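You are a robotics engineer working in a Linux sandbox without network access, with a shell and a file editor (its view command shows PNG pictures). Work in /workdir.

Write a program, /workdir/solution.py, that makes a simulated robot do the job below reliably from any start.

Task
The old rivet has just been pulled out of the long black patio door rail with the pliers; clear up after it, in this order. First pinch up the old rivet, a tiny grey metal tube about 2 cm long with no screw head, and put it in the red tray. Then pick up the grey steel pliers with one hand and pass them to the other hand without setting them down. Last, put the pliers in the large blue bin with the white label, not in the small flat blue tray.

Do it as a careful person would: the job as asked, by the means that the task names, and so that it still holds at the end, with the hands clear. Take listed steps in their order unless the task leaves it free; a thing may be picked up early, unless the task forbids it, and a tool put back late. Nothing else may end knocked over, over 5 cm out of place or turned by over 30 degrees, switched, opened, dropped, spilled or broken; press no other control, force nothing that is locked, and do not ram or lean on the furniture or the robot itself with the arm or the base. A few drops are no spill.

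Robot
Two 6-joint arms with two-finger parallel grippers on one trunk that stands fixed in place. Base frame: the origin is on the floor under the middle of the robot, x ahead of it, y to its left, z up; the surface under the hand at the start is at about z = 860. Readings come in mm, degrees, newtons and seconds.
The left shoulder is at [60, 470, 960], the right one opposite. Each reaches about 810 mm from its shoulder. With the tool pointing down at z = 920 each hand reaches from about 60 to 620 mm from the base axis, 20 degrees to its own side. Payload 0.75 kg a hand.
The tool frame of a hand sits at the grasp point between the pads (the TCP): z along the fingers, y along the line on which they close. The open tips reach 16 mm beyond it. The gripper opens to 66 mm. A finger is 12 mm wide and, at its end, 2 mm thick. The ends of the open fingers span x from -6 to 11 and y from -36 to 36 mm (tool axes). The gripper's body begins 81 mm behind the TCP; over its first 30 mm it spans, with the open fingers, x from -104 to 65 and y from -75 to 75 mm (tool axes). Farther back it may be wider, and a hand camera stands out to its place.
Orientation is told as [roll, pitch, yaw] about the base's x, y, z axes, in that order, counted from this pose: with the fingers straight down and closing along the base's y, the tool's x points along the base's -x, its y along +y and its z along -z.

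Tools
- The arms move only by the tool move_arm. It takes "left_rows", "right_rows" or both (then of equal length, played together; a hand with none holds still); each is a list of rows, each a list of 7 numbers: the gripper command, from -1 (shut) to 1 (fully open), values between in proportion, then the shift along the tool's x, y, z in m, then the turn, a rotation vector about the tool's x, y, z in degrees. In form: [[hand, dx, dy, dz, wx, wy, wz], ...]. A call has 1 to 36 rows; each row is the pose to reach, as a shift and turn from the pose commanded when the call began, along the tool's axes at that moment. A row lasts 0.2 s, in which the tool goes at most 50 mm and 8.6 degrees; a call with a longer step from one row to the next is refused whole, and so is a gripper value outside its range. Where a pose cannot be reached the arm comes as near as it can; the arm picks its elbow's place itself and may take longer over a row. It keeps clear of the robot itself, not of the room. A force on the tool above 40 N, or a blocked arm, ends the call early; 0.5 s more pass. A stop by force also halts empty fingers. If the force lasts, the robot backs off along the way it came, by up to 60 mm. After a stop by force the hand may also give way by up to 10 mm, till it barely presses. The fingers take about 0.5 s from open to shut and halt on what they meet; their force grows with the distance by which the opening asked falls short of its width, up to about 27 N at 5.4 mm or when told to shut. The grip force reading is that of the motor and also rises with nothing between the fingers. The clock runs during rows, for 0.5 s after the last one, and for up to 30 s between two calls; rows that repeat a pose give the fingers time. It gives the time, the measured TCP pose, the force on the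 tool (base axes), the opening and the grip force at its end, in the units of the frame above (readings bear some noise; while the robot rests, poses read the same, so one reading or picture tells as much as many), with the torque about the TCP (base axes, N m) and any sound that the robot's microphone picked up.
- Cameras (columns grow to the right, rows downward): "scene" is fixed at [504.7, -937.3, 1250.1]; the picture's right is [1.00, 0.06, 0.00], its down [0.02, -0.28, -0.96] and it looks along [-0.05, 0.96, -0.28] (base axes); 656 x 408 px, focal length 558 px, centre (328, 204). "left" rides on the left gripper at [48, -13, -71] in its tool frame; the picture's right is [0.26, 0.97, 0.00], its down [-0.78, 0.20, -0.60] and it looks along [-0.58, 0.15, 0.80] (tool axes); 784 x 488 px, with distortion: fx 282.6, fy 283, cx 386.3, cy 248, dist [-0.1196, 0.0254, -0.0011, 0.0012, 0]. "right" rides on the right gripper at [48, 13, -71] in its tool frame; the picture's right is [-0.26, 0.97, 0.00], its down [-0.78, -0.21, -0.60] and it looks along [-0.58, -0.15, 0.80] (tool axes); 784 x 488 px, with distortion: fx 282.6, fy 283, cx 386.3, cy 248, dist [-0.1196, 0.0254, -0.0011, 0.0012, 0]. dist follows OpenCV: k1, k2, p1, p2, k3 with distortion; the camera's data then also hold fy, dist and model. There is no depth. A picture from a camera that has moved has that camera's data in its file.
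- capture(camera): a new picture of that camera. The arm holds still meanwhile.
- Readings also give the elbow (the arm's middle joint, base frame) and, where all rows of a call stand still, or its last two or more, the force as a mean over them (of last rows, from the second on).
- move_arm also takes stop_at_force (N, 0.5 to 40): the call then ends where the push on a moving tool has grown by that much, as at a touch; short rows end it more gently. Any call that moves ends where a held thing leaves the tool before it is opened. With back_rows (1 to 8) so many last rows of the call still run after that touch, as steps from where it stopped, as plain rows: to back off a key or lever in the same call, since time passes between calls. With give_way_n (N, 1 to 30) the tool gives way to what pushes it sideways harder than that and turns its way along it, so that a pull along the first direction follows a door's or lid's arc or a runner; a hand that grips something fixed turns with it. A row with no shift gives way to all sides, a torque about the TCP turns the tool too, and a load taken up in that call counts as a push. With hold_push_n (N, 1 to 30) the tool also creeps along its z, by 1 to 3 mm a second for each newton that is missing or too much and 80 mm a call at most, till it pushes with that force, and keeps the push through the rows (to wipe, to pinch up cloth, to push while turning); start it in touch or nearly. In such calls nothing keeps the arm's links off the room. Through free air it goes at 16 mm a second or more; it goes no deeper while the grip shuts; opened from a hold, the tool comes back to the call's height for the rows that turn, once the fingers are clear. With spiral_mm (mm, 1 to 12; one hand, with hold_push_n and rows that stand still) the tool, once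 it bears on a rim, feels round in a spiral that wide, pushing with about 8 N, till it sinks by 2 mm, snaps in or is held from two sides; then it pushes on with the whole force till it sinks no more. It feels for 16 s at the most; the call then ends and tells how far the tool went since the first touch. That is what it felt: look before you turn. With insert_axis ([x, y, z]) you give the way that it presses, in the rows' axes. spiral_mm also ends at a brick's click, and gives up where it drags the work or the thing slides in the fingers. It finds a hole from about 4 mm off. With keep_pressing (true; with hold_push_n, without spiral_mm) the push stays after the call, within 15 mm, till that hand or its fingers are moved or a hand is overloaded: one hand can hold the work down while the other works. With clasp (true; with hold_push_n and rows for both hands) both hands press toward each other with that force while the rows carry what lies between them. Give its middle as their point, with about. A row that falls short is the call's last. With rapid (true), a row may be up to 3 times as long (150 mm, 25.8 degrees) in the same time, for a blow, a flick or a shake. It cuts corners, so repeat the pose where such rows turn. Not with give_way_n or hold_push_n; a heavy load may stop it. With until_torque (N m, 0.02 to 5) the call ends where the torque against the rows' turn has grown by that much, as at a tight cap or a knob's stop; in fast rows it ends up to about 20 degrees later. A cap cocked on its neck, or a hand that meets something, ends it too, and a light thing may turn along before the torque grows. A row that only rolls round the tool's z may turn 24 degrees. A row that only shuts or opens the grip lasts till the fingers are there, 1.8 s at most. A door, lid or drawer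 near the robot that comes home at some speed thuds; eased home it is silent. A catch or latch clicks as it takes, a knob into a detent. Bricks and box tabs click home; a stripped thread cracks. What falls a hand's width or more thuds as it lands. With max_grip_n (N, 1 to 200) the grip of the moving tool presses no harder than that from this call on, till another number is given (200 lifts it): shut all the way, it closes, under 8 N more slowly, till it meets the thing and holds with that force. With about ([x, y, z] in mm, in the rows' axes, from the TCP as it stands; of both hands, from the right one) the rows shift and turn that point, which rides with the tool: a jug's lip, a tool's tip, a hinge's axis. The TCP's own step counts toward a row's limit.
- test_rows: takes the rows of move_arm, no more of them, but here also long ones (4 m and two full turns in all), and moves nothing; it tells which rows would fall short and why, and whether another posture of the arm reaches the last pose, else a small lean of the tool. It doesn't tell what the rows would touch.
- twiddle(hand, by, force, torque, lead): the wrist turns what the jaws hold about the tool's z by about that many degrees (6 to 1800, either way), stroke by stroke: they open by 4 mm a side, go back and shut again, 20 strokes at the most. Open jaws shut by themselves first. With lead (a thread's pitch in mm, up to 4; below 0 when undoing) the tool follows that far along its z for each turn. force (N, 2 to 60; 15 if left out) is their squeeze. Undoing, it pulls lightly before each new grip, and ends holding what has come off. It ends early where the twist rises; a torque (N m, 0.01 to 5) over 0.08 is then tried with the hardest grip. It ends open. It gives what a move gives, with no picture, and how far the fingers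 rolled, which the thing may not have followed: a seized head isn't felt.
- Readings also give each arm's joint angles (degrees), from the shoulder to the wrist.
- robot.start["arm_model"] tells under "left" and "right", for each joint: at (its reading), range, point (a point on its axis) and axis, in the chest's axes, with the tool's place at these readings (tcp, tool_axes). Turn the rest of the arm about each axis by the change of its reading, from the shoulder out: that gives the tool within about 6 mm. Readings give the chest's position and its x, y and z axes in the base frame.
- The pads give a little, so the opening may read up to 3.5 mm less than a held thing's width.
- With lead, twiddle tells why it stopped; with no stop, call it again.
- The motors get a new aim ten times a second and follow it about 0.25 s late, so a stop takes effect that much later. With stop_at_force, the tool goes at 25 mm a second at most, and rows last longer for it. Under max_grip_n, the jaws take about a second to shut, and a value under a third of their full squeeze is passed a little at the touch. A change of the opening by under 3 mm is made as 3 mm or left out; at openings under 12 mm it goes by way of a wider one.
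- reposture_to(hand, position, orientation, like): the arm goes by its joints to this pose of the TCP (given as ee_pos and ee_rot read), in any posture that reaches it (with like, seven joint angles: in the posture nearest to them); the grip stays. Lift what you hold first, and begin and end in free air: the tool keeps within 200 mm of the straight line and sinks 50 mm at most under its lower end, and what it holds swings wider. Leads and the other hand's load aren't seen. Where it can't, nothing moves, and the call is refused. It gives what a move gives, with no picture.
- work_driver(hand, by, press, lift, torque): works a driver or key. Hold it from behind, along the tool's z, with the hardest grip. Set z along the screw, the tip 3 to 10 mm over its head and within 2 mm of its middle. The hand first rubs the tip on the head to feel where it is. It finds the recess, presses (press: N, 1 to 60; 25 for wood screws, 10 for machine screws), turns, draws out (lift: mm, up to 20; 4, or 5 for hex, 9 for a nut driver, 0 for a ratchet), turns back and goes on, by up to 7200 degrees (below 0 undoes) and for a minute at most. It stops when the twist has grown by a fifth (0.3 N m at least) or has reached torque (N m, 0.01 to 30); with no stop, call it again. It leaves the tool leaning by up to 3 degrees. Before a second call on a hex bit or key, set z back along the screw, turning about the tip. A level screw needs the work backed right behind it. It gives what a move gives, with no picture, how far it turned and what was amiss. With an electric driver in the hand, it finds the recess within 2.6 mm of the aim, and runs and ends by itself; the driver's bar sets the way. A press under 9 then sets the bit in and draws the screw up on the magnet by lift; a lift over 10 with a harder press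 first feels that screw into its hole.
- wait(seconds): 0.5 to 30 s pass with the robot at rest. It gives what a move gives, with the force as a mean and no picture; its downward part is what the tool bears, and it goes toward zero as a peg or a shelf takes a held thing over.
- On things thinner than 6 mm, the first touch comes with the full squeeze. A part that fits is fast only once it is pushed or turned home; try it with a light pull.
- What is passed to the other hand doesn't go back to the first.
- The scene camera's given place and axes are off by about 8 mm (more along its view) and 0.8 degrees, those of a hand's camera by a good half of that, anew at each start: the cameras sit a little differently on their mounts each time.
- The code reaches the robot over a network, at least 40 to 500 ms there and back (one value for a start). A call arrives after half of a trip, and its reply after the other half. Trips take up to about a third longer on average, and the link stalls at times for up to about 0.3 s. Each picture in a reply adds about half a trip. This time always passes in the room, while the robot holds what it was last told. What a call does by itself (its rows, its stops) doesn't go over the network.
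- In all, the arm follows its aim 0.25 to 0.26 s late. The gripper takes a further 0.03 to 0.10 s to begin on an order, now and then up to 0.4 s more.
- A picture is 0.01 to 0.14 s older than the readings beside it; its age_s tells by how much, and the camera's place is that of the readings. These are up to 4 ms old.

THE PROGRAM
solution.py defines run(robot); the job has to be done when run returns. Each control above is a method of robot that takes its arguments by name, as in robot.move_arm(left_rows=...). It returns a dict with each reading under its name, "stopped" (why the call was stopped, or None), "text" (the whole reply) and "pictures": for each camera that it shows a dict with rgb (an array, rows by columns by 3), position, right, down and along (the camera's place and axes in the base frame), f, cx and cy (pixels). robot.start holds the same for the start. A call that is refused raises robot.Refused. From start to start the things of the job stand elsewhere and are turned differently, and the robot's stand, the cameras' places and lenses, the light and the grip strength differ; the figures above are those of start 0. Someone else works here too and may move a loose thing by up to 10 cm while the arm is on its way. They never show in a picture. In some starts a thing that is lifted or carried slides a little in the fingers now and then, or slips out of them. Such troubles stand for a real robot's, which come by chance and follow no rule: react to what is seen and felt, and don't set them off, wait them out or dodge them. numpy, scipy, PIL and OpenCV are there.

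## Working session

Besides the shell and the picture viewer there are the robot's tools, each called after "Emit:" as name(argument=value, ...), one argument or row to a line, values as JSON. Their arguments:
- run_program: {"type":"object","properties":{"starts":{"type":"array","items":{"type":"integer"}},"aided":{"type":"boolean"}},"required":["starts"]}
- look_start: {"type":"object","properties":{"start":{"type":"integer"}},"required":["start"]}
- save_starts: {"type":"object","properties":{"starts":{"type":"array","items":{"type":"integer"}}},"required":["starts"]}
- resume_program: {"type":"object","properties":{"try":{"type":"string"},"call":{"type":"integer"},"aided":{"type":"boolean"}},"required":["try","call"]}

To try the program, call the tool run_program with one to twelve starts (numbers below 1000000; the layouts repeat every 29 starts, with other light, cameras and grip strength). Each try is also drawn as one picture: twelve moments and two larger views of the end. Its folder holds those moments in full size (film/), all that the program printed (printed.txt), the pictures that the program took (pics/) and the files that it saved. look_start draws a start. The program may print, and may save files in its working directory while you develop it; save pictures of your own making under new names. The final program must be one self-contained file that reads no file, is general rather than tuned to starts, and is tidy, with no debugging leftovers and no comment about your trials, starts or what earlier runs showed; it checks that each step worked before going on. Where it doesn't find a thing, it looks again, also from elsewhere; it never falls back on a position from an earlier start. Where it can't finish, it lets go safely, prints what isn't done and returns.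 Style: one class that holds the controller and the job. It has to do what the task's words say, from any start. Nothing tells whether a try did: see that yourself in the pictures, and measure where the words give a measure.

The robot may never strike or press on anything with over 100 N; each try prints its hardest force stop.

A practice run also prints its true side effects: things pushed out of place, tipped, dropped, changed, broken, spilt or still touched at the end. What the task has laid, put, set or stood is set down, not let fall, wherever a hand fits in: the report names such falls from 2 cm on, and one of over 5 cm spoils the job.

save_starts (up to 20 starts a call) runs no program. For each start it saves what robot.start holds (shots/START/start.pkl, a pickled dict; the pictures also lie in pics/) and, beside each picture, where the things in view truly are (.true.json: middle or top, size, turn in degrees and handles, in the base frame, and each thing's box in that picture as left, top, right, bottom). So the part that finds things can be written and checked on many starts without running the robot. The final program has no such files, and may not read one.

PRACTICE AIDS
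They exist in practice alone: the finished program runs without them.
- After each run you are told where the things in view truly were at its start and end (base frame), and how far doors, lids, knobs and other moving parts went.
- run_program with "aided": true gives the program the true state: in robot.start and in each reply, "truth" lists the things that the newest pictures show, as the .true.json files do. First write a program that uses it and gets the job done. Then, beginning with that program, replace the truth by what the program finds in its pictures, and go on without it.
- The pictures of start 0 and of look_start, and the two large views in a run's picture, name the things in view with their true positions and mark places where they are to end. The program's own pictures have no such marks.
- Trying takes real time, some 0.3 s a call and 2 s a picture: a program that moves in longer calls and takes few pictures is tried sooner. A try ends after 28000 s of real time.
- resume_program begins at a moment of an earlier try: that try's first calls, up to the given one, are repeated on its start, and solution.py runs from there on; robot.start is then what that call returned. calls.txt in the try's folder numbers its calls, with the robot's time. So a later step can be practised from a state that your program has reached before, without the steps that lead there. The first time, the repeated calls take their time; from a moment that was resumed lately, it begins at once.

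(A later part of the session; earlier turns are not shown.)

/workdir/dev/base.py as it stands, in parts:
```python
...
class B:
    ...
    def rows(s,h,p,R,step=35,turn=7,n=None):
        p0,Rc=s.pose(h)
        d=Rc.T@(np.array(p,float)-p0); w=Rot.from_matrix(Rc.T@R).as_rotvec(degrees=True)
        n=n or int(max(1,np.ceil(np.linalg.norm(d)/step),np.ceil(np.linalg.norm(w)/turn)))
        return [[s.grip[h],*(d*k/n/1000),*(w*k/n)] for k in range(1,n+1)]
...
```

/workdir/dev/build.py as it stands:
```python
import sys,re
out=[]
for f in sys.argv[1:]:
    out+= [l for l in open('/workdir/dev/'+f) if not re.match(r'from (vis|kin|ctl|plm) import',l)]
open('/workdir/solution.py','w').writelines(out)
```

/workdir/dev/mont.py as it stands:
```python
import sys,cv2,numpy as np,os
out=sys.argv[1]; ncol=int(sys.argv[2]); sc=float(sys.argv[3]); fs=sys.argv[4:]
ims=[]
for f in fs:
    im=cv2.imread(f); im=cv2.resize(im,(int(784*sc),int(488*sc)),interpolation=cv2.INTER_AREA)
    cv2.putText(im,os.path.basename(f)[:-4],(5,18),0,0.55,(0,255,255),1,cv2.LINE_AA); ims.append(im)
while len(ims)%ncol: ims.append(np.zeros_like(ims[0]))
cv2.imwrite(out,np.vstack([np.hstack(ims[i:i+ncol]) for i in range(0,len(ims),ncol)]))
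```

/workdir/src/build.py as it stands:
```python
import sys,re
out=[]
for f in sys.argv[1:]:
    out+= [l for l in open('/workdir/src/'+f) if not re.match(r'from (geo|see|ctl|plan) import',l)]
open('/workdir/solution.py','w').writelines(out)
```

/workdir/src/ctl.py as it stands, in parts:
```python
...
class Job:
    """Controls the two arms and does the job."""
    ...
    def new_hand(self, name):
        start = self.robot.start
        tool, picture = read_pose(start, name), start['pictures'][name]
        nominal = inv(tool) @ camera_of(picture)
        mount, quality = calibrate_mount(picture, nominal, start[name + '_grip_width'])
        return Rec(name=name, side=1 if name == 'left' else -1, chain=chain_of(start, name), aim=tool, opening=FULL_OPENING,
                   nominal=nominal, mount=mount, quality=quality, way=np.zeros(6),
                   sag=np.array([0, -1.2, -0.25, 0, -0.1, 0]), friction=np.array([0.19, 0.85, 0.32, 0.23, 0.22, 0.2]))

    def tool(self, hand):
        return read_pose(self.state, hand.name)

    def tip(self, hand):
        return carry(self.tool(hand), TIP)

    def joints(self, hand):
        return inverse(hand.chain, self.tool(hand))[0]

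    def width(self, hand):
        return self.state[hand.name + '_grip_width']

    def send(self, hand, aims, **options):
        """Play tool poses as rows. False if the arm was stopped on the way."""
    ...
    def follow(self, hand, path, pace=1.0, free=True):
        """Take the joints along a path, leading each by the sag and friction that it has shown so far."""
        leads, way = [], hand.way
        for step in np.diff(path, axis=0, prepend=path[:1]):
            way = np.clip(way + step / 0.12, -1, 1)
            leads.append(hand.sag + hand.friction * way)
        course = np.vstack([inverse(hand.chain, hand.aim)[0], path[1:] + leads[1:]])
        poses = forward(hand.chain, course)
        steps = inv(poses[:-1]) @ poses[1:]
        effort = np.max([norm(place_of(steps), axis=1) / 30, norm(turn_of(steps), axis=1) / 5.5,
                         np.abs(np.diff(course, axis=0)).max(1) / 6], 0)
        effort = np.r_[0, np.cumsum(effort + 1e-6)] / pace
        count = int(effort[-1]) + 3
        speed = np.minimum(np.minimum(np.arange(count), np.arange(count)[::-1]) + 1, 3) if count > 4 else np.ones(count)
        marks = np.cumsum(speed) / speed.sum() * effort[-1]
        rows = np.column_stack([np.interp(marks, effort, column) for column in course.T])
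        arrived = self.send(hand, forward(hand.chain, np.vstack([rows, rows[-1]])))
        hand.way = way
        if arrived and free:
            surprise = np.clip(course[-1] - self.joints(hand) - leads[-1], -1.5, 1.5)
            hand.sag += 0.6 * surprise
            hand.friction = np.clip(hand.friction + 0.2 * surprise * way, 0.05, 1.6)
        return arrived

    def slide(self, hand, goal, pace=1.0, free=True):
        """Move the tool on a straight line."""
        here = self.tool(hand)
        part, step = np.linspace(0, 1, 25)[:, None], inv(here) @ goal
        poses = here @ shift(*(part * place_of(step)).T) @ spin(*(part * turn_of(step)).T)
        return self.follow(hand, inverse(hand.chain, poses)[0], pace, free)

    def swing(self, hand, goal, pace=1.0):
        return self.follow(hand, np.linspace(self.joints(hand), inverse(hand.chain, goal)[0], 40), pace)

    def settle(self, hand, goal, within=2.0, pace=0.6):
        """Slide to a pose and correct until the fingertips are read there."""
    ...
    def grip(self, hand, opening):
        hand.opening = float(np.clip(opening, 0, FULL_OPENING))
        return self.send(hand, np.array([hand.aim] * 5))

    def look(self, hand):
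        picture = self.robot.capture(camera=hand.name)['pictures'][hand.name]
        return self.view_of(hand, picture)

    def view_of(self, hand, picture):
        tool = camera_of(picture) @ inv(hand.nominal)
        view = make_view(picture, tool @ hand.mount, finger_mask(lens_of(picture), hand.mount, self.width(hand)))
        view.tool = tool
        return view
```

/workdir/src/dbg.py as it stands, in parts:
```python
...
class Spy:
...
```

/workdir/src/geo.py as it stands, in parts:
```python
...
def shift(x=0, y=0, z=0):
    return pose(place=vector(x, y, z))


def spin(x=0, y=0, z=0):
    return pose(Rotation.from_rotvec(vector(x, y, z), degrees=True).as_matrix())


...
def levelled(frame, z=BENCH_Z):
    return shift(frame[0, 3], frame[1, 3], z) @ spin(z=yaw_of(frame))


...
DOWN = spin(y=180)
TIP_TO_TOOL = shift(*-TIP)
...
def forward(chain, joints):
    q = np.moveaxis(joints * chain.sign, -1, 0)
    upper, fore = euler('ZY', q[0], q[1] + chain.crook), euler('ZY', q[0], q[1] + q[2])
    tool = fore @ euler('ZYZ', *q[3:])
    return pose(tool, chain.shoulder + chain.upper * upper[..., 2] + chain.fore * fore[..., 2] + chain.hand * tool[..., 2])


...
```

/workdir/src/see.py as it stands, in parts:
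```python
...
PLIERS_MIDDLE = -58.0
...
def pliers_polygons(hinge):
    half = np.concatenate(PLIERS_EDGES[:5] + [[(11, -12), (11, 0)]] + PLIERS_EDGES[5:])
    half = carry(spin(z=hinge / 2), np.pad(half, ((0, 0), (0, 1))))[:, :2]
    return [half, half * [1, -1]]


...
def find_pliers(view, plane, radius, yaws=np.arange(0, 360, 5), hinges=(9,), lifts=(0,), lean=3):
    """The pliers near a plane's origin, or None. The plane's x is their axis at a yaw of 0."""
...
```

Emit:
run_program(
  starts=[0],
  aided=true,
)

```text
start 0: the program crashed; ended at 105 s after 65 calls; force stops 0; side effects: none; picture: runs/006_start0/film.png
truly, at the start (base frame, mm): old hollow rivet middle [370.0, -30.0, 862.0], turned -90.0 degrees; red scrap tray middle [428.0, -235.0, 875.0], turned 95.0 degrees; slip-joint pliers middle [610.0, -294.0, 866.0], turned -165.0 degrees; blue roller bin middle [510.0, -7.0, 890.0], turned 151.0 degrees; old slotted screw middle [379.0, 154.0, 898.0], turned 0.0 degrees; worn door roller middle [369.0, 192.0, 896.0], turned -91.0 degrees; worn wheel at the rail's vice end middle [359.0, 213.0, 897.0], turned to 0.0 degrees (shut 0.0, open 360.0); driver chuck middle [353.0, -328.0, 885.0], turned to -0.0 degrees (shut 0.0, open 360.0); torque collar middle [352.0, -356.0, 885.0], turned to 80.0 degrees (shut 0.0, open 240.0); direction switch middle [319.0, -406.0, 885.0], slid to 14.0 (shut 0.0, open 14.0); driver trigger middle [389.0, -394.0, 885.0], slid to -0.0 (shut 0.0, open 8.0); cordless driver middle [399.0, -420.0, 885.0], turned 86.0 degrees; deck board offcut middle [388.0, 334.0, 872.0], turned -90.0 degrees; orange front battery latch middle [493.0, -398.0, 885.0], turned to -0.0 degrees (shut 0.0, open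 7.0); orange-latched battery middle [483.0, -426.0, 885.0], turned 86.0 degrees
truly, at the end (base frame, mm): old hollow rivet middle [370.0, -30.0, 862.0], turned -90.0 degrees; red scrap tray middle [428.0, -235.0, 875.0], turned 95.0 degrees; slip-joint pliers middle [609.0, -303.0, 866.0], turned -162.0 degrees; blue roller bin middle [510.0, -7.0, 890.0], turned 151.0 degrees; pliers handle middle [605.0, -322.0, 864.0], turned to 2.0 degrees (shut 0.0, open 26.0); orange-latched battery middle [483.0, -426.0, 885.0], turned 86.0 degrees; flat screwdriver middle [800.0, -200.0, 874.0], turned -90.0 degrees; worn wheel at the rail's vice end middle [359.0, 213.0, 897.0], turned to 0.0 degrees (shut 0.0, open 360.0); deck board offcut middle [388.0, 334.0, 872.0], turned -90.0 degrees; worn door roller middle [369.0, 192.0, 896.0], turned -91.0 degrees; hammer middle [950.0, -250.0, 876.0], turned -90.0 degrees; driver trigger middle [389.0, -394.0, 885.0], slid to -0.0 (shut 0.0, open 8.0); old slotted screw middle [379.0, 154.0, 898.0], turned 0.0 degrees; cordless driver middle [399.0, -420.0, 885.0], turned 86.0 degrees; driver chuck middle [353.0, -328.0, 885.0], turned to -0.0 degrees (shut 0.0, open 360.0); torque collar middle [352.0, -356.0, 885.0], turned to 80.0 degrees (shut 0.0, open 240.0)
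truly, parts that move: worn wheel at the rail's vice end turns from 0 (shut) to 360 (open) degrees: 0 at the start, 0 to 0 on the way, 0 at the end; driver chuck turns from 0 (shut) to 360 (open) degrees: -0 at the start, -0 to -0 on the way, -0 at the end; torque collar turns from 0 (shut) to 240 (open) degrees: 80 at the start, 80 to 80 on the way, 80 at the end; direction switch slides from 0 (shut) to 14 (open) mm: 14 at the start, 14 to 14 on the way, 14 at the end; driver trigger slides from 0 (shut) to 8 (open) mm: -0 at the start, -0 to -0 on the way, -0 at the end; orange front battery latch turns from 0 (shut) to 7 (open) degrees: -0 at the start, -0 to -0 on the way, -0 at the end; pliers handle turns from 0 (shut) to 26 (open) degrees: 11 at the start, -0 to 11 on the way, 2 at the end; nylon roller wheel turns from 0 (shut) to 360 (open) degrees: -0 at the start, -0 to -0 on the way, -0 at the end
-38 held0 <[42.4  0.8  2.9] [179.8  15.7   1.2]> 33.7
   held <[42.8  0.8  3.3] [-179.7   15.3    1.2]> 0 33.7
   held <[42.8  0.8  3.3] [-179.4   15.3    1.1]> 0 33.7
10 held0 <[-8.5 -1.8 20.8] [-178.6   16.2    1.3]> 28.1
   held <[-9.7 -2.  23.9] [-177.6   22.1    0.7]> 1 27.8
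   held <[-4.5 -0.2 17.6] [-178.1   23.7    1. ]> 0 27.8
-85 held0 <[85.2 22.8 -6.6] [179.9  15.8   0.4]> 6.7
   held None None 6.7
   held None None 6.7
Traceback (most recent call last):
  File "solution.py", line 595, in run
    j.grip(R,66); j.swing(R,goal(P,110,11)); p=find_pliers(j.look(R),P@shift(PLIERS_MIDDLE),60); P=p.pose
                                                                                                   ^^^^^^
AttributeError: 'NoneType' object has no attribute 'pose'
```

```bash
cd /workdir/runs/006_start0; cut -c1-200 log.txt | sed -n '1,125p'; python3 ../../dev/mont.py ../../src/m.png 4 0.5 $(ls pics/*right.png | tail -12)
```

```text
[1]     move l t 3.80 [278.5, 332.0, 1126.9] [-1.7, -1.4, 0.2] F [8.8, -6.0, 4.2] w 65.90 0.00  
[1]       miss [-1.1  1.5  6.8] dq [-284 -395  461    0  -72 -283] eq [ -74 -152    1   71  -58  -42]
[1]    find_pliers {pose=<[ 589.9 -313.6  860.5] [   1.     3.  -168.3]> hinge=11.90 shown=1.00 fit=0.97 score=0.44}
[2]     move r t 6.00 [273.5, -225.2, 1159.2] [-0.3, 0.4, 0.2] F [-2.3, -2.2, -4.0] w 65.90 0.00  
[3]     move r t 10.00 [626.9, -307.6, 994.1] [0.5, -16.2, 11.4] F [-6.9, -2.3, 2.4] w 65.90 0.20  
[3]       miss [ 1.7 -1.1  7.1] dq [-323  433 -301  -14 -287 -437] eq [-30 -88  44  41 -80 -12]
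[4]    find_pliers {pose=<[ 561.1 -319.2  867.1] [   1.8   -0.5 -168.6]> hinge=10.87 shown=0.70 fit=0.99 score=0.30}
[5]     move r t 13.00 [594.8, -309.6, 927.6] [-1.7, -13.8, 12.1] F [23.9, 6.9, 0.5] w 65.90 0.10  
[5]       miss [-2.3  0.4 -2.2] dq [  15  -55  216  -28 -142   25] eq [ -1  14   6  35  45 -40]
[6]     move r t 14.30 [596.8, -309.0, 929.6] [-2.0, -14.3, 11.8] F [-0.6, -1.3, -5.2] w 65.90 0.00  
[6]       miss [-0.1  0.9 -0.2] dq [ 0 -1 -1 -4 -4  4] eq [ 15  21 -36 -15  36  24]
[7]    find_pliers {pose=<[ 559.4 -316.1  863.7] [   1.5    1.  -167.7]> hinge=11.25 shown=0.81 fit=0.92 score=0.41}
[8]     move r t 16.40 [594.2, -306.6, 900.3] [-1.2, -16.0, 12.4] F [18.4, 5.1, 0.7] w 55.90 0.10  
[8]       miss [0.1 1.1 0.9] dq [  0  -2  65   3 -82  -5] eq [  1   2 -23  30  21   9]
[9]    find_pliers {pose=<[ 559.3 -314.5  862.6] [   2.1    1.1 -167.4]> hinge=11.52 shown=0.83 fit=0.86 score=0.43}
[10]     move r t 18.60 [595.4, -306.0, 879.1] [-2.1, -16.8, 12.9] F [7.2, 2.1, 17.2] w 56.20 0.90  
[10]       miss [1.  0.4 7.8] dq [  3  20  23 -12 -43   5] eq [  4 -78  -4 -11  15  32]
[12]     move r t 20.60 [598.0, -310.4, 879.1] [-2.6, -17.1, 13.1] F [2.1, -2.7, 13.3] w 33.70 25.90  
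[13]    find_pliers {pose=<[ 559.5 -319.   863.4] [   1.9    1.5 -168.8]> hinge=0.26 shown=0.68 fit=0.71 score=0.41}
[13] held0 <[42.4  0.8  2.9] [179.8  15.7   1.2]> 0.26
[14]     move r t 23.10 [593.7, -305.3, 902.7] [-2.0, -16.1, 13.2] F [-0.2, -0.4, -11.0] w 33.70 26.00  
[14]       miss [ 0.   0.  -3.6] dq [  5 -17 -27   8  53  -3] eq [ -7  21  35  19 -57 -18]
[15]    find_pliers {pose=<[ 554.5 -314.1  887.5] [   1.9    0.9 -168.5]> hinge=0.19 shown=0.68 fit=0.79 score=0.51}
[16]     wait r t 27.00 [594.7, -304.4, 908.7] [-1.9, -16.2, 13.1] F [-2.5, -1.6, -9.8] w 33.70 26.00  
[17]    find_pliers {pose=<[ 555.5 -313.1  893.3] [   2.1    0.9 -168.5]> hinge=0.17 shown=0.68 fit=0.77 score=0.52}
[18]     wait r t 30.90 [595.3, -304.1, 910.3] [-1.8, -16.3, 13.1] F [1.2, 0.4, -6.8] w 33.70 26.30  
[19]     move r t 33.10 [593.7, -304.6, 879.0] [-2.2, -16.2, 13.5] F [4.1, 2.1, 8.9] w 33.70 26.90  
[19]       miss [-0.7  1.6  2.7] dq [ -1  20  32  -6 -50   5] eq [ 19 -30   1  -1  19 -17]
[20]     move r t 34.90 [592.9, -300.0, 879.1] [-2.0, -16.5, 13.7] F [2.4, 4.3, 7.9] w 55.10 0.10  
[21]     move r t 37.20 [594.8, -304.1, 940.7] [-2.2, -16.4, 13.1] F [-0.9, 0.0, -8.5] w 55.90 0.20  
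[21]       miss [2.  0.2 4.4] dq [ -4 -32 -58   2  94  -5] eq [ -1   5 -89  -8  56   3]
[22]     move r t 39.00 [595.1, -304.0, 941.9] [-2.0, -16.5, 13.0] F [3.9, 2.1, -7.0] w 65.90 0.10  
[23]     move r t 40.80 [543.9, -314.9, 988.3] [-2.5, -16.4, 13.3] F [16.6, 5.4, -0.5] w 65.90 0.20  
[23]       miss [-0.7 -1.7  3. ] dq [   9 -118  107   -3   16    8] eq [ -1 -50  26 -37   0  -1]
[24]    find_pliers {pose=<[ 560.1 -316.4  864.3] [   1.6    1.2 -168.6]> hinge=0.27 shown=1.00 fit=0.92 score=0.41}
[25]     move r t 43.40 [547.1, -315.5, 926.2] [-1.3, -16.1, 11.5] F [-3.4, -0.7, 3.2] w 65.90 0.10  
[25]       miss [-0.   1.8 -0.9] dq [ -6  34  67   3 -99  14] eq [  9  18 -12  30  -2  24]
[26]     move r t 44.80 [547.6, -317.7, 925.5] [-1.8, -16.1, 11.9] F [1.2, -0.1, -3.7] w 65.90 0.10  
[26]       miss [ 0.5 -0.5 -1.6] dq [-1 -2  1 -3  0 -2] eq [ -3  21  -2 -13 -11   0]
[27]    find_pliers {pose=<[ 557.7 -313.4  863. ] [   2.6    1.4 -168. ]> hinge=0.39 shown=1.00 fit=0.87 score=0.42}
[28]     move r t 46.80 [544.8, -313.2, 898.4] [-2.6, -16.2, 12.7] F [2.6, 0.6, 5.7] w 55.90 0.00  
[28]       miss [-0.4  1.3  0.7] dq [  8  16  32 -16 -48  14] eq [  8   4 -25  23  35 -12]
[29]    find_pliers {pose=<[ 558.  -312.2  862.4] [   3.     1.9 -167.6]> hinge=0.54 shown=1.00 fit=0.77 score=0.41}
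[30]     move r t 48.90 [545.4, -313.3, 878.9] [-3.0, -17.6, 13.5] F [-1.0, -0.1, 20.0] w 55.10 0.00  
[30]       miss [-0.7  1.2  8.9] dq [  0  22  25 -11 -53   7] eq [  12 -122   32   14   16  -31]
[32]     move r t 50.90 [545.5, -309.6, 879.0] [-2.9, -18.1, 13.6] F [-1.3, 0.9, 17.2] w 28.10 27.10  
[33]    find_pliers {pose=<[ 560.4 -309.   861.9] [   3.8    2.  -168.5]> hinge=0.86 shown=0.87 fit=0.73 score=0.35}
[33] held0 <[-8.5 -1.8 20.8] [-178.6   16.2    1.3]> 0.86
[34]     move r t 53.40 [542.9, -313.5, 901.2] [-3.0, -16.6, 13.5] F [0.1, 0.7, -11.6] w 27.80 27.50  
[34]       miss [-2.  -0.6 -3.7] dq [ -3 -17 -28   5  58  -6] eq [ -9   4  64  28 -46 -51]
[35]    find_pliers {pose=<[ 559.1 -313.   881.1] [   5.1   -5.4 -168.2]> hinge=1.16 shown=0.81 fit=0.69 score=0.32}
[36]     wait r t 57.20 [543.8, -313.2, 903.6] [-2.9, -16.9, 13.4] F [5.4, 2.6, -9.4] w 27.80 26.80  
[37]    find_pliers {pose=<[ 553.2 -312.3  887.9] [   4.4   -6.7 -168.7]> hinge=0.17 shown=0.79 fit=0.70 score=0.39}
[38]     wait r t 61.10 [544.2, -313.1, 905.2] [-2.9, -17.1, 13.4] F [5.5, 2.8, -7.9] w 27.80 26.10  
[39]     move r t 63.30 [547.4, -313.0, 880.0] [-3.0, -17.7, 13.1] F [1.1, 0.0, 8.9] w 27.80 26.90  
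[39]       miss [1.5 1.2 5.1] dq [ -1  28  16  -7 -42   9] eq [  9 -55   3  -8 -28  23]
[40]     move r t 65.10 [549.1, -320.5, 879.7] [-3.6, -17.5, 13.1] F [-7.8, -6.5, 7.7] w 54.80 0.00  
[41]     move r t 67.50 [542.9, -311.8, 938.9] [-3.5, -17.3, 13.1] F [0.2, -0.7, -8.2] w 55.90 0.10  
[41]       miss [-0.5 -0.3  4.1] dq [ 11 -41 -48  13  95  -7] eq [ 20 -54  14 -62   9  62]
[42]     move r t 69.30 [543.7, -311.4, 941.9] [-3.4, -17.3, 13.0] F [-0.8, -1.3, -7.0] w 65.90 0.10  
[43]     move r t 72.00 [640.1, -315.6, 991.2] [-2.8, -17.0, 12.7] F [-28.0, -8.5, -8.8] w 65.90 0.00  
[43]       miss [-0.1  1.6  1.8] dq [ -43  207 -444   26  236  -72] eq [  9   8 -48  14  30  52]
[44]    find_pliers {pose=<[ 561.  -320.6  869.2] [   2.5   -1.3 -169.1]> hinge=-0.09 shown=0.61 fit=0.98 score=0.22}
[45]     move r t 74.40 [648.8, -324.1, 927.0] [-2.5, -13.4, 11.6] F [4.2, 0.6, 6.5] w 65.90 0.10  
[45]       miss [ 1.1 -2.  -4.2] dq [ -9  48  21   4 -36   4] eq [-25  53 -24  13  -5 -34]
[46]     move r t 76.00 [646.7, -322.8, 924.5] [-2.5, -13.0, 11.4] F [31.2, 7.2, 3.1] w 65.90 0.00  
[46]       miss [-1.1 -0.7 -6.7] dq [ 2 -5  2 -1  0  3] eq [ -6  43  38   6 -13   7]
[47]     move r t 77.40 [649.1, -322.6, 932.1] [-2.7, -13.7, 11.5] F [-3.3, -1.6, -8.0] w 65.90 0.10  
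[47]       miss [ 1.5 -0.5  0.9] dq [ 1 -4 -4 -1  1 -1] eq [  -2   46 -102  -16   54    1]
[48]    find_pliers {pose=<[ 558.2 -318.8  858.2] [  -2.     2.  -168.9]> hinge=0.71 shown=0.54 fit=0.93 score=0.21}
[49]     move r t 79.80 [641.8, -323.8, 895.7] [1.9, -17.1, 11.0] F [26.9, 8.7, -0.3] w 23.70 0.00  
[49]       miss [-1.3  1.1  0.4] dq [ -16  -45  159   50 -150  -21] eq [ 16 -38  65  -8 -39 -24]
[50]    find_pliers {pose=<[ 559.1 -317.9  859.3] [  -1.3    2.1 -167.5]> hinge=1.18 shown=0.54 fit=0.64 score=0.23}
[51]     move r t 82.10 [644.2, -321.1, 879.5] [1.5, -17.7, 12.1] F [-4.3, -2.5, 9.1] w 23.70 0.00  
[51]       miss [-0.4  0.1  9.6] dq [  3  23   8  -3 -31  -7] eq [  -1 -113   34   10   21   -6]
[53]     move r t 84.00 [645.5, -321.7, 879.0] [1.2, -18.0, 12.5] F [-4.1, -2.3, 7.8] w 6.70 27.10  
[54]    find_pliers None
[54] held0 <[85.2 22.8 -6.6] [179.9  15.8   0.4]> None
[55]     move r t 86.20 [641.3, -322.3, 897.7] [1.2, -16.3, 12.2] F [-0.7, -0.5, -10.5] w 6.70 27.50  
[55]       miss [-2.4 -1.1 -7.2] dq [  1 -10 -33   1  52   5] eq [  1  37  55 -16  -9   0]
[56]    find_pliers None
[57]     wait r t 90.00 [642.2, -321.6, 900.3] [1.2, -16.5, 12.2] F [4.3, 0.2, -10.2] w 6.70 27.10  
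[58]    find_pliers None
[59]     wait r t 93.80 [642.7, -321.2, 902.3] [1.2, -16.7, 12.2] F [5.9, 1.8, -7.7] w 6.70 27.30  
[60]     move r t 95.80 [645.6, -319.6, 880.0] [1.3, -17.6, 12.2] F [5.2, 0.2, 2.9] w 6.70 27.00  
[60]       miss [1.3 0.8 5.1] dq [  0  15  27   2 -46  -1] eq [  8 -32 -30 -12  15   5]
[61]     move r t 97.40 [645.4, -319.2, 879.6] [1.5, -17.5, 12.1] F [5.3, 1.1, 4.3] w 24.40 0.40  
[62]     move r t 99.80 [643.1, -321.1, 937.3] [1.7, -17.6, 12.0] F [-1.3, 0.8, -8.5] w 24.40 0.10  
[62]       miss [0.6 1.3 2.5] dq [ -2 -27 -58  -1  89   0] eq [  1 -27  12  28 -33   0]
[63]     move r t 101.60 [643.3, -321.1, 941.1] [1.7, -17.6, 12.0] F [4.2, 0.1, -5.6] w 65.90 0.10  
[64]     move r t 104.30 [669.9, -332.0, 977.8] [1.7, -16.8, 11.9] F [12.7, 2.5, 2.9] w 65.90 0.00  
[64]       miss [-0.6 -0.6 -5. ] dq [ -16  171 -408    1  242  -11] eq [ -14 -311  715   29 -372   -2]
[65]    find_pliers None
```

View /workdir/src/m.png

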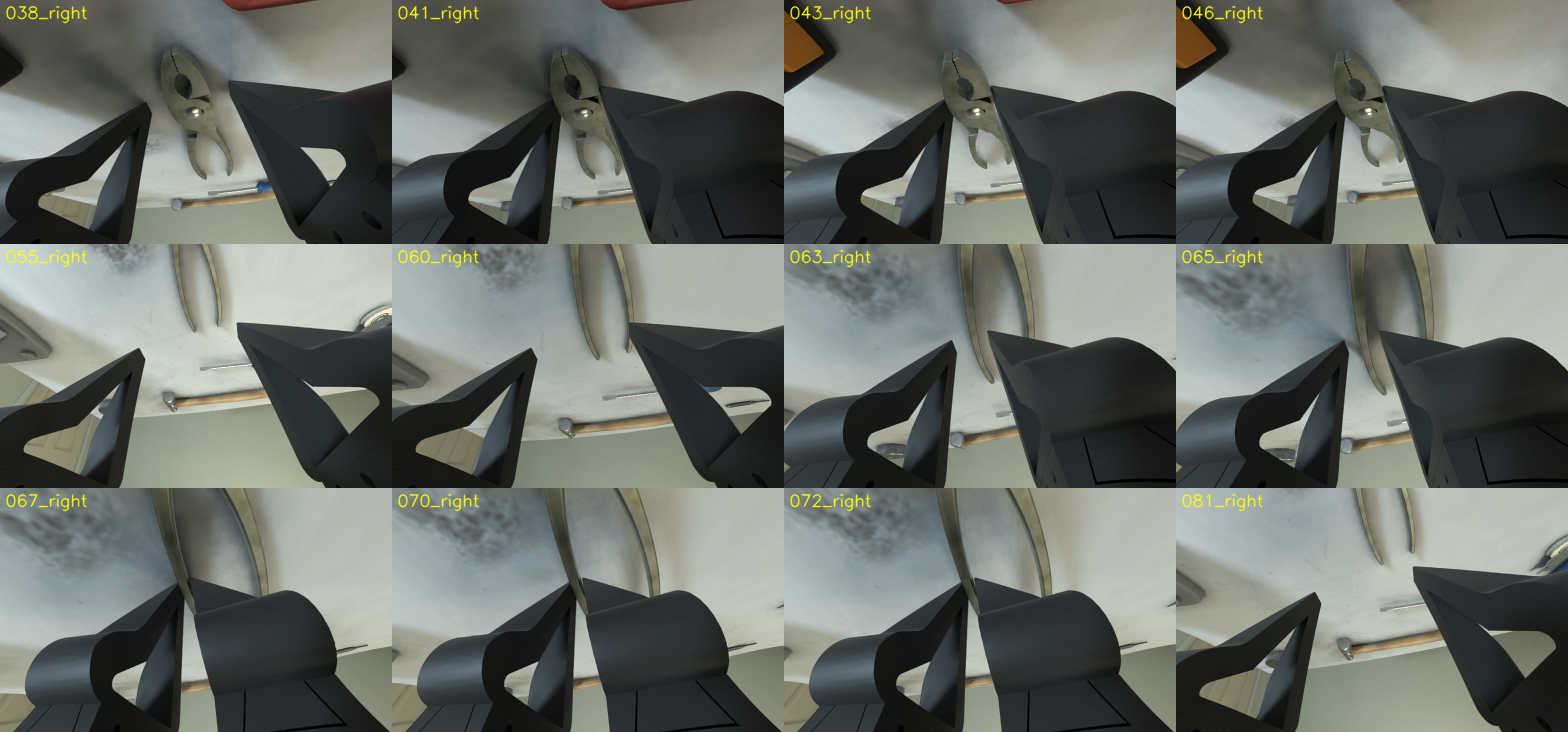

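```bash
cd /workdir/src && python3 - <<'E'
s=open('ctl.py').read()
s=s.replace("""        leads, way = [], hand.way
""","""        leads, way = [], np.zeros(6)
""")
s=s.replace("""        arrived = self.send(hand, forward(hand.chain, np.vstack([rows, rows[-1]])))
        hand.way = way
        if arrived and free:
            surprise = np.clip(course[-1] - self.joints(hand) - leads[-1], -1.5, 1.5)
            hand.sag += 0.6 * surprise
            hand.friction = np.clip(hand.friction + 0.2 * surprise * way, 0.05, 1.6)
""","""        arrived = self.send(hand, forward(hand.chain, np.vstack([rows, rows[-1], rows[-1], path[-1] + hand.sag])))
        if arrived and free:
            miss = np.clip(path[-1] - self.joints(hand), -1.5, 1.5)
            hand.sag += 0.4 * miss
            hand.friction = np.clip(hand.friction + 0.25 * miss * way, 0.05, 1.6)
""")
s=s.replace("quality=quality, way=np.zeros(6),","quality=quality,")
open('ctl.py','w').write(s)
E
cat > t1.py <<'E'
def tpl(T):
    t=T['slip-joint pliers']; return shift(*t['centre'][:2],864)@spin(z=t['yaw'])@shift(58,6.5)@spin(z=-5.5)
def run(robot):
    robot=Spy(robot); j=Job(robot); R,L=j.right,j.left
    j.swing(L,shift(280,330,1120)@DOWN)
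    v=j.view_of(R,robot.start['pictures']['right']); p=find_pliers(v,shift(600,-150,864),300)
    P=levelled(p.pose,864)
    for gx,gy,op,roll in((-20,0,56,0),(-55,0,66,0),(-5,0,56,0),(-70,0,66,0),(-70,1,24,0),(-90,1,24,0),(-70,-1,22,28),(-85,0,66,0)):
        def goal(P,h,hinge):
            y=0 if not gy else (np.interp(-gx,[54,74,94,114,134],[15.4,19.2,21.8,23,22.5])-gx*np.radians(hinge/2))*gy
            return P@shift(gx,y,-3.5+h+roll*.1)@spin(z=180)@spin(y=-15)@spin(x=-roll)@DOWN@TIP_TO_TOOL
        j.grip(R,66); j.swing(R,levelled(P,864)@shift(-10,0,110)@spin(z=180)@spin(y=-15)@DOWN); p=find_pliers(j.look(R),levelled(P,864)@shift(PLIERS_MIDDLE),60,hinges=(0,9)) or p; P=p.pose
        for h in(22,):
            R.opening=op; j.settle(R,goal(P,h,p.hinge)); p=find_pliers(j.look(R),P@shift(PLIERS_MIDDLE),20,np.arange(-10,11,5),(0,9)) or p; P=p.pose
        j.slide(R,goal(P,-2,p.hinge),.4,False); j.grip(R,0); T0=j.tool(R)
        j.slide(R,shift(z=25)@T0,.5); j.slide(R,shift(z=70)@T0,.5)
        print(gx,gy,roll,j.width(R),j.tip(R)[2].round())
        for k in range(2):
            j.look(R); t=robot.truth['slip-joint pliers']; print('    ',t['centre'],t.get('tilt'),t.get('foot_top_z'),j.tip(R)[2].round()); j.state=robot.wait(seconds=4)
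        j.slide(R,T0,.4,False); j.grip(R,op); j.slide(R,shift(z=50)@T0,.5)
E
python3 build.py geo.py see.py ctl.py dbg.py t1.py
```

```text
(no output)
```

Emit:
run_program(
  starts=[0],
  aided=true,
)

```text
start 0: the program ran to its end; ended at 288 s after 133 calls; force stops 0; side effects: none; picture: runs/007_start0/film.png
truly, at the start (base frame, mm): old hollow rivet middle [370.0, -30.0, 862.0], turned -90.0 degrees; red scrap tray middle [428.0, -235.0, 875.0], turned 95.0 degrees; slip-joint pliers middle [610.0, -294.0, 866.0], turned -165.0 degrees; blue roller bin middle [510.0, -7.0, 890.0], turned 151.0 degrees; old slotted screw middle [379.0, 154.0, 898.0], turned 0.0 degrees; worn door roller middle [369.0, 192.0, 896.0], turned -91.0 degrees; worn wheel at the rail's vice end middle [359.0, 213.0, 897.0], turned to 0.0 degrees (shut 0.0, open 360.0); driver chuck middle [353.0, -328.0, 885.0], turned to -0.0 degrees (shut 0.0, open 360.0); torque collar middle [352.0, -356.0, 885.0], turned to 80.0 degrees (shut 0.0, open 240.0); direction switch middle [319.0, -406.0, 885.0], slid to 14.0 (shut 0.0, open 14.0); driver trigger middle [389.0, -394.0, 885.0], slid to -0.0 (shut 0.0, open 8.0); cordless driver middle [399.0, -420.0, 885.0], turned 86.0 degrees; deck board offcut middle [388.0, 334.0, 872.0], turned -90.0 degrees; orange front battery latch middle [493.0, -398.0, 885.0], turned to -0.0 degrees (shut 0.0, open 7.0); orange-latched battery middle [483.0, -426.0, 885.0], turned 86.0 degrees
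truly, at the end (base frame, mm): old hollow rivet middle [370.0, -30.0, 862.0], turned -90.0 degrees; red scrap tray middle [428.0, -235.0, 875.0], turned 95.0 degrees; slip-joint pliers middle [625.0, -321.0, 866.0], turned -160.0 degrees; blue roller bin middle [510.0, -7.0, 890.0], turned 151.0 degrees; pliers handle middle [621.0, -339.0, 864.0], turned to -0.0 degrees (shut 0.0, open 26.0); orange-latched battery middle [483.0, -426.0, 885.0], turned 86.0 degrees; flat screwdriver middle [800.0, -200.0, 874.0], turned -90.0 degrees; worn wheel at the rail's vice end middle [359.0, 213.0, 897.0], turned to 0.0 degrees (shut 0.0, open 360.0); driver trigger middle [389.0, -394.0, 885.0], slid to -0.0 (shut 0.0, open 8.0); deck board offcut middle [388.0, 334.0, 872.0], turned -90.0 degrees; worn door roller middle [369.0, 192.0, 896.0], turned -91.0 degrees; cordless driver middle [399.0, -420.0, 885.0], turned 86.0 degrees; driver chuck middle [353.0, -328.0, 885.0], turned to -0.0 degrees (shut 0.0, open 360.0); hammer middle [950.0, -250.0, 876.0], turned -90.0 degrees; torque collar middle [352.0, -356.0, 885.0], turned to 80.0 degrees (shut 0.0, open 240.0); old slotted screw middle [379.0, 154.0, 898.0], turned 0.0 degrees
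truly, parts that move: worn wheel at the rail's vice end turns from 0 (shut) to 360 (open) degrees: 0 at the start, 0 to 0 on the way, 0 at the end; driver chuck turns from 0 (shut) to 360 (open) degrees: -0 at the start, -0 to -0 on the way, -0 at the end; torque collar turns from 0 (shut) to 240 (open) degrees: 80 at the start, 80 to 80 on the way, 80 at the end; direction switch slides from 0 (shut) to 14 (open) mm: 14 at the start, 14 to 14 on the way, 14 at the end; driver trigger slides from 0 (shut) to 8 (open) mm: -0 at the start, -0 to -0 on the way, -0 at the end; orange front battery latch turns from 0 (shut) to 7 (open) degrees: -0 at the start, -0 to -0 on the way, -0 at the end; pliers handle turns from 0 (shut) to 26 (open) degrees: 11 at the start, -0 to 11 on the way, -0 at the end; nylon roller wheel turns from 0 (shut) to 360 (open) degrees: -0 at the start, -0 to -0 on the way, -0 at the end
-20 0 0 25.5 931.0
     [610.0, -298.0, 929.0] 7 [911.0, 946.0] 931.0
     [610.0, -298.0, 929.0] 7 [912.0, 947.0] 932.0
-55 0 0 39.2 931.0
     [614.0, -300.0, 932.0] 36 [868.0, 996.0] 931.0
     [614.0, -300.0, 933.0] 37 [869.0, 997.0] 931.0
-5 0 0 26.6 931.0
     [612.0, -305.0, 910.0] 27 [860.0, 960.0] 931.0
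     [612.0, -305.0, 911.0] 27 [860.0, 961.0] 932.0
-70 0 0 44.4 925.0
     [623.0, -305.0, 917.0] 32 [860.0, 975.0] 925.0
     [623.0, -305.0, 919.0] 33 [860.0, 978.0] 927.0
-70 1 0 6.3 932.0
     [617.0, -308.0, 937.0] 5 [929.0, 945.0] 932.0
     [617.0, -308.0, 937.0] 5 [929.0, 946.0] 932.0
-90 1 0 6.3 939.0
     [617.0, -316.0, 945.0] 10 [933.0, 958.0] 939.0
     [618.0, -316.0, 946.0] 10 [933.0, 959.0] 939.0
-70 -1 28 0.0 944.0
     [621.0, -317.0, 866.0] 0 [860.0, 872.0] 944.0
     [621.0, -317.0, 866.0] 0 [860.0, 872.0] 945.0
-85 0 0 47.4 932.0
     [626.0, -320.0, 918.0] 32 [860.0, 976.0] 932.0
     [627.0, -320.0, 919.0] 33 [860.0, 977.0] 933.0
```

```bash
cd /workdir/runs/007_start0; cut -c1-170 log.txt | awk '/^\[(9[6-9]|10[0-9]|11[0-2])\]/'; grep miss log.txt | awk '{print $0}' | sed -n '1,24p' | cut -c1-120; python3 - <<'E'
import sys; sys.path.insert(0,'/workdir/src')
from see import *
h=pliers_polygons(0)[0]; from matplotlib.path import Path
E
python3 - <<'E'
import sys; sys.path.insert(0,'/workdir/src')
from see import *
im=np.zeros((600,2200),np.uint8); h=pliers_polygons(0)[0]; cv2.fillPoly(im,[np.round((h+[170,30])*10).astype(np.int32)],1)
x=np.arange(2200)/10-170; w=im.sum(0)*np.where((x>-31)&(x<11),.5,1); print('com',(w*x).sum()/w.sum(),'mass',2*w.sum()/100*7*7.85e-3)
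cv2.imwrite('/workdir/src/half.png',im[::2,::2]*255)
E
ls pics | grep right.png | tail -9
```

```text
[96]     wait r t 206.70 [662.0, -326.4, 955.7] [8.8, -20.2, 16.3] F [-7.8, -1.5, -4.0] w 5.90 26.50  
[97]     move r t 209.80 [662.2, -326.5, 879.8] [9.0, -19.7, 16.5] F [7.1, 0.7, -1.8] w 5.90 26.70  
[97]       miss [1.  0.1 0.1] dq [   0   21  106   12 -119  -28] eq [ -4  32 -63   8  37 -30]
[98]     move r t 211.60 [661.8, -326.0, 880.2] [9.1, -19.6, 16.5] F [-5.4, -0.6, -3.6] w 24.10 0.20  
[99]     move r t 214.20 [662.5, -326.3, 932.5] [9.1, -20.1, 16.0] F [-17.9, -3.0, -4.9] w 24.10 0.10  
[99]       miss [1.4 0.4 2.8] dq [  0 -21 -57 -10  74  22] eq [ -2  -4 -36   9  -2  15]
[100]     move r t 216.00 [662.8, -326.4, 933.4] [9.0, -20.1, 16.0] F [-13.6, -1.9, -3.9] w 65.90 0.10  
[101]     move r t 218.60 [576.3, -327.2, 979.2] [0.2, -15.7, 18.4] F [4.4, 1.9, 1.4] w 65.90 0.00  
[101]       miss [1.  1.2 5.2] dq [  52 -191  240 -109  -12   65] eq [  1 -38 -27  24  -4  -1]
[102]    find_pliers {pose=<[ 574.7 -346.5  862.1] [   2.8    1.  -155.3]> hinge=0.26 shown=0.96 fit=0.95 score=0.40}
[103]     move r t 223.10 [623.4, -290.5, 899.5] [-30.9, -16.0, 25.6] F [13.3, 7.4, 2.3] w 21.80 0.10  
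[103]       miss [-1.6  2.   1.6] dq [ 125  177  -96 -362  -25  223] eq [ 25 -31  25   1   7  10]
[104]     move r t 224.90 [626.4, -294.5, 897.2] [-30.9, -15.7, 25.7] F [10.3, 5.2, 0.5] w 21.80 0.00  
[104]       miss [ 1.4 -2.1 -0.7] dq [-2  3 -2  0 -1 -1] eq [-29  17 -23  17  -4 -65]
[105]     move r t 226.70 [624.1, -292.2, 896.8] [-30.9, -15.8, 25.5] F [-4.9, -1.5, -3.0] w 21.80 0.00  
[105]       miss [-0.9  0.2 -1.1] dq [ 3 -2  2 -2  0  6] eq [ 6 -1 21  1 -2  5]
[106]    find_pliers {pose=<[ 569.9 -337.7  871.1] [   1.    -0.  -155.1]> hinge=-0.05 shown=0.48 fit=0.90 score=0.26}
[107]     move r t 229.20 [623.5, -282.9, 885.9] [-29.2, -15.3, 25.6] F [8.7, 6.0, 3.2] w 21.80 0.00  
[107]       miss [2.4 1.9 3.3] dq [ 2 13 -4 19 -4 -3] eq [ 10  15 -81 -10  19 -38]
[108]     move r t 231.00 [623.7, -282.5, 888.5] [-28.9, -15.5, 25.5] F [5.8, 3.9, 2.5] w 0.00 21.80  
[109]     move r t 233.40 [623.3, -281.3, 913.0] [-28.7, -15.6, 25.5] F [-6.5, -3.7, -3.1] w 0.00 21.30  
[109]       miss [-0.4  1.3 -0.5] dq [  0 -14 -23   8  31 -22] eq [  7  -4  12  15 -17   9]
[110]     move r t 235.80 [624.8, -281.8, 958.2] [-28.9, -15.4, 25.4] F [-4.3, -2.3, -3.4] w 0.00 21.00  
[110]       miss [ 1.1  0.7 -0.3] dq [ -1 -15 -60  11  65 -42] eq [  2  52 -90   5  47 -15]
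[112]     wait r t 240.60 [625.1, -281.7, 959.3] [-28.9, -15.5, 25.4] F [-2.5, -1.4, -1.6] w 0.00 21.80  
[1]       miss [-1.1  2.3  6.7] dq [-284 -395  461    0  -72 -283] eq [ -93 -144   -2   75  -39  -80]
[3]       miss [ 1.1 -1.   4.1] dq [-320  357 -144  -15 -368 -433] eq [-27 -33 -14  37  -7 -13]
[5]       miss [0.1 1.4 1.2] dq [  14  -17  178  -29 -159   23] eq [  6 -22  19  23 -34  -9]
[7]       miss [1.5 2.2 4.9] dq [  8  14  32 -16 -51  10] eq [  6 -28 -44  34  22 -22]
[9]       miss [-1.7  1.4 -5. ] dq [  0 -18 -21   2  38  -4] eq [ -1  58 -15  65  31 -20]
[10]       miss [ 0.7  0.8 -2.3] dq [  0 -30 -47  -3  70  -5] eq [  0  56 -55  17  38  -9]
[15]       miss [1.1 0.4 3.6] dq [   0   38   74   -7 -114   11] eq [-10 -32 -11  32  -2 -50]
[17]       miss [ 0.2 -1.   6.1] dq [  1 -29 -44   3  77  -4] eq [ -5 -73  14 -16   1   2]
[19]       miss [0.  0.8 0.5] dq [-10 -20 -44  33  86 -21] eq [ -2 -12  14  25 -24   7]
[21]       miss [-0.8 -0.6  1.3] dq [  0 121 -59 -27 -69   8] eq [ -3 -13  -6   1  39   3]
[23]       miss [1.1 0.4 4.1] dq [  3  14  26  -3 -40   3] eq [  4 -40   2 -12 -14  13]
[25]       miss [-1.5  0.3 -7. ] dq [  0 -15 -23   2  38  -3] eq [  8  54  29  -4 -22  32]
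[26]       miss [-0.1 -0.7 -2.4] dq [ -1 -23 -59   3  76  -9] eq [-12   5  35  17 -33 -26]
[31]       miss [1.5 0.9 0.7] dq [   1   32   77   -6 -110   12] eq [ 10  32 -72 -18  41  -2]
[33]       miss [0.1 1.1 4.1] dq [ -2 -27 -51   3  81  -6] eq [  7 -39  -4   9   2  -8]
[35]       miss [-0.4 -2.7  2.7] dq [  -7 -100   88   26   29  -10] eq [-29 -63  56   6 -34 -36]
[37]       miss [1.8 1.3 7.6] dq [   3   39   91  -15 -136   13] eq [ 15 -46 -64 -22  55   7]
[38]       miss [0.3 1.3 0.2] dq [-1  5  6  2 -6 -1] eq [ 10   7 -15   7   0 -12]
[40]       miss [ 3.8 -0.2  5.4] dq [ 10  14  30 -25 -46  19] eq [-14 -24 -54  -4  -2   4]
[42]       miss [-2.4 -0.3 -6.6] dq [  0 -18 -20   3  38  -4] eq [ 1 57 20 10 14 25]
[43]       miss [ 0.4 -0.2 -1.5] dq [  0 -31 -49   3  71  -9] eq [-1 19 -4 -7 -5 -6]
[48]       miss [1.2 0.2 1.7] dq [   0   43   69   -6 -112   11] eq [ 11  -7 -16 -43  -3  29]
[50]       miss [1.  1.5 4.5] dq [ -1 -33 -43   5  79 -12] eq [ 14 -28 -33  -7  13  44]
[52]       miss [-0.7  0.7  0.9] dq [-10   6 -93  35 116 -24] eq [ 28   5 -29 -48  48  43]
com -42.22972283841116 mass 155.8123735
121_right.png
129_right.png
134_right.png
139_right.png
142_right.png
150_right.png
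152_right.png
158_right.png
160_right.pngTraceback (most recent call last):
  File "<stdin>", line 3, in <module>
ModuleNotFoundError: No module named 'matplotlib'
```

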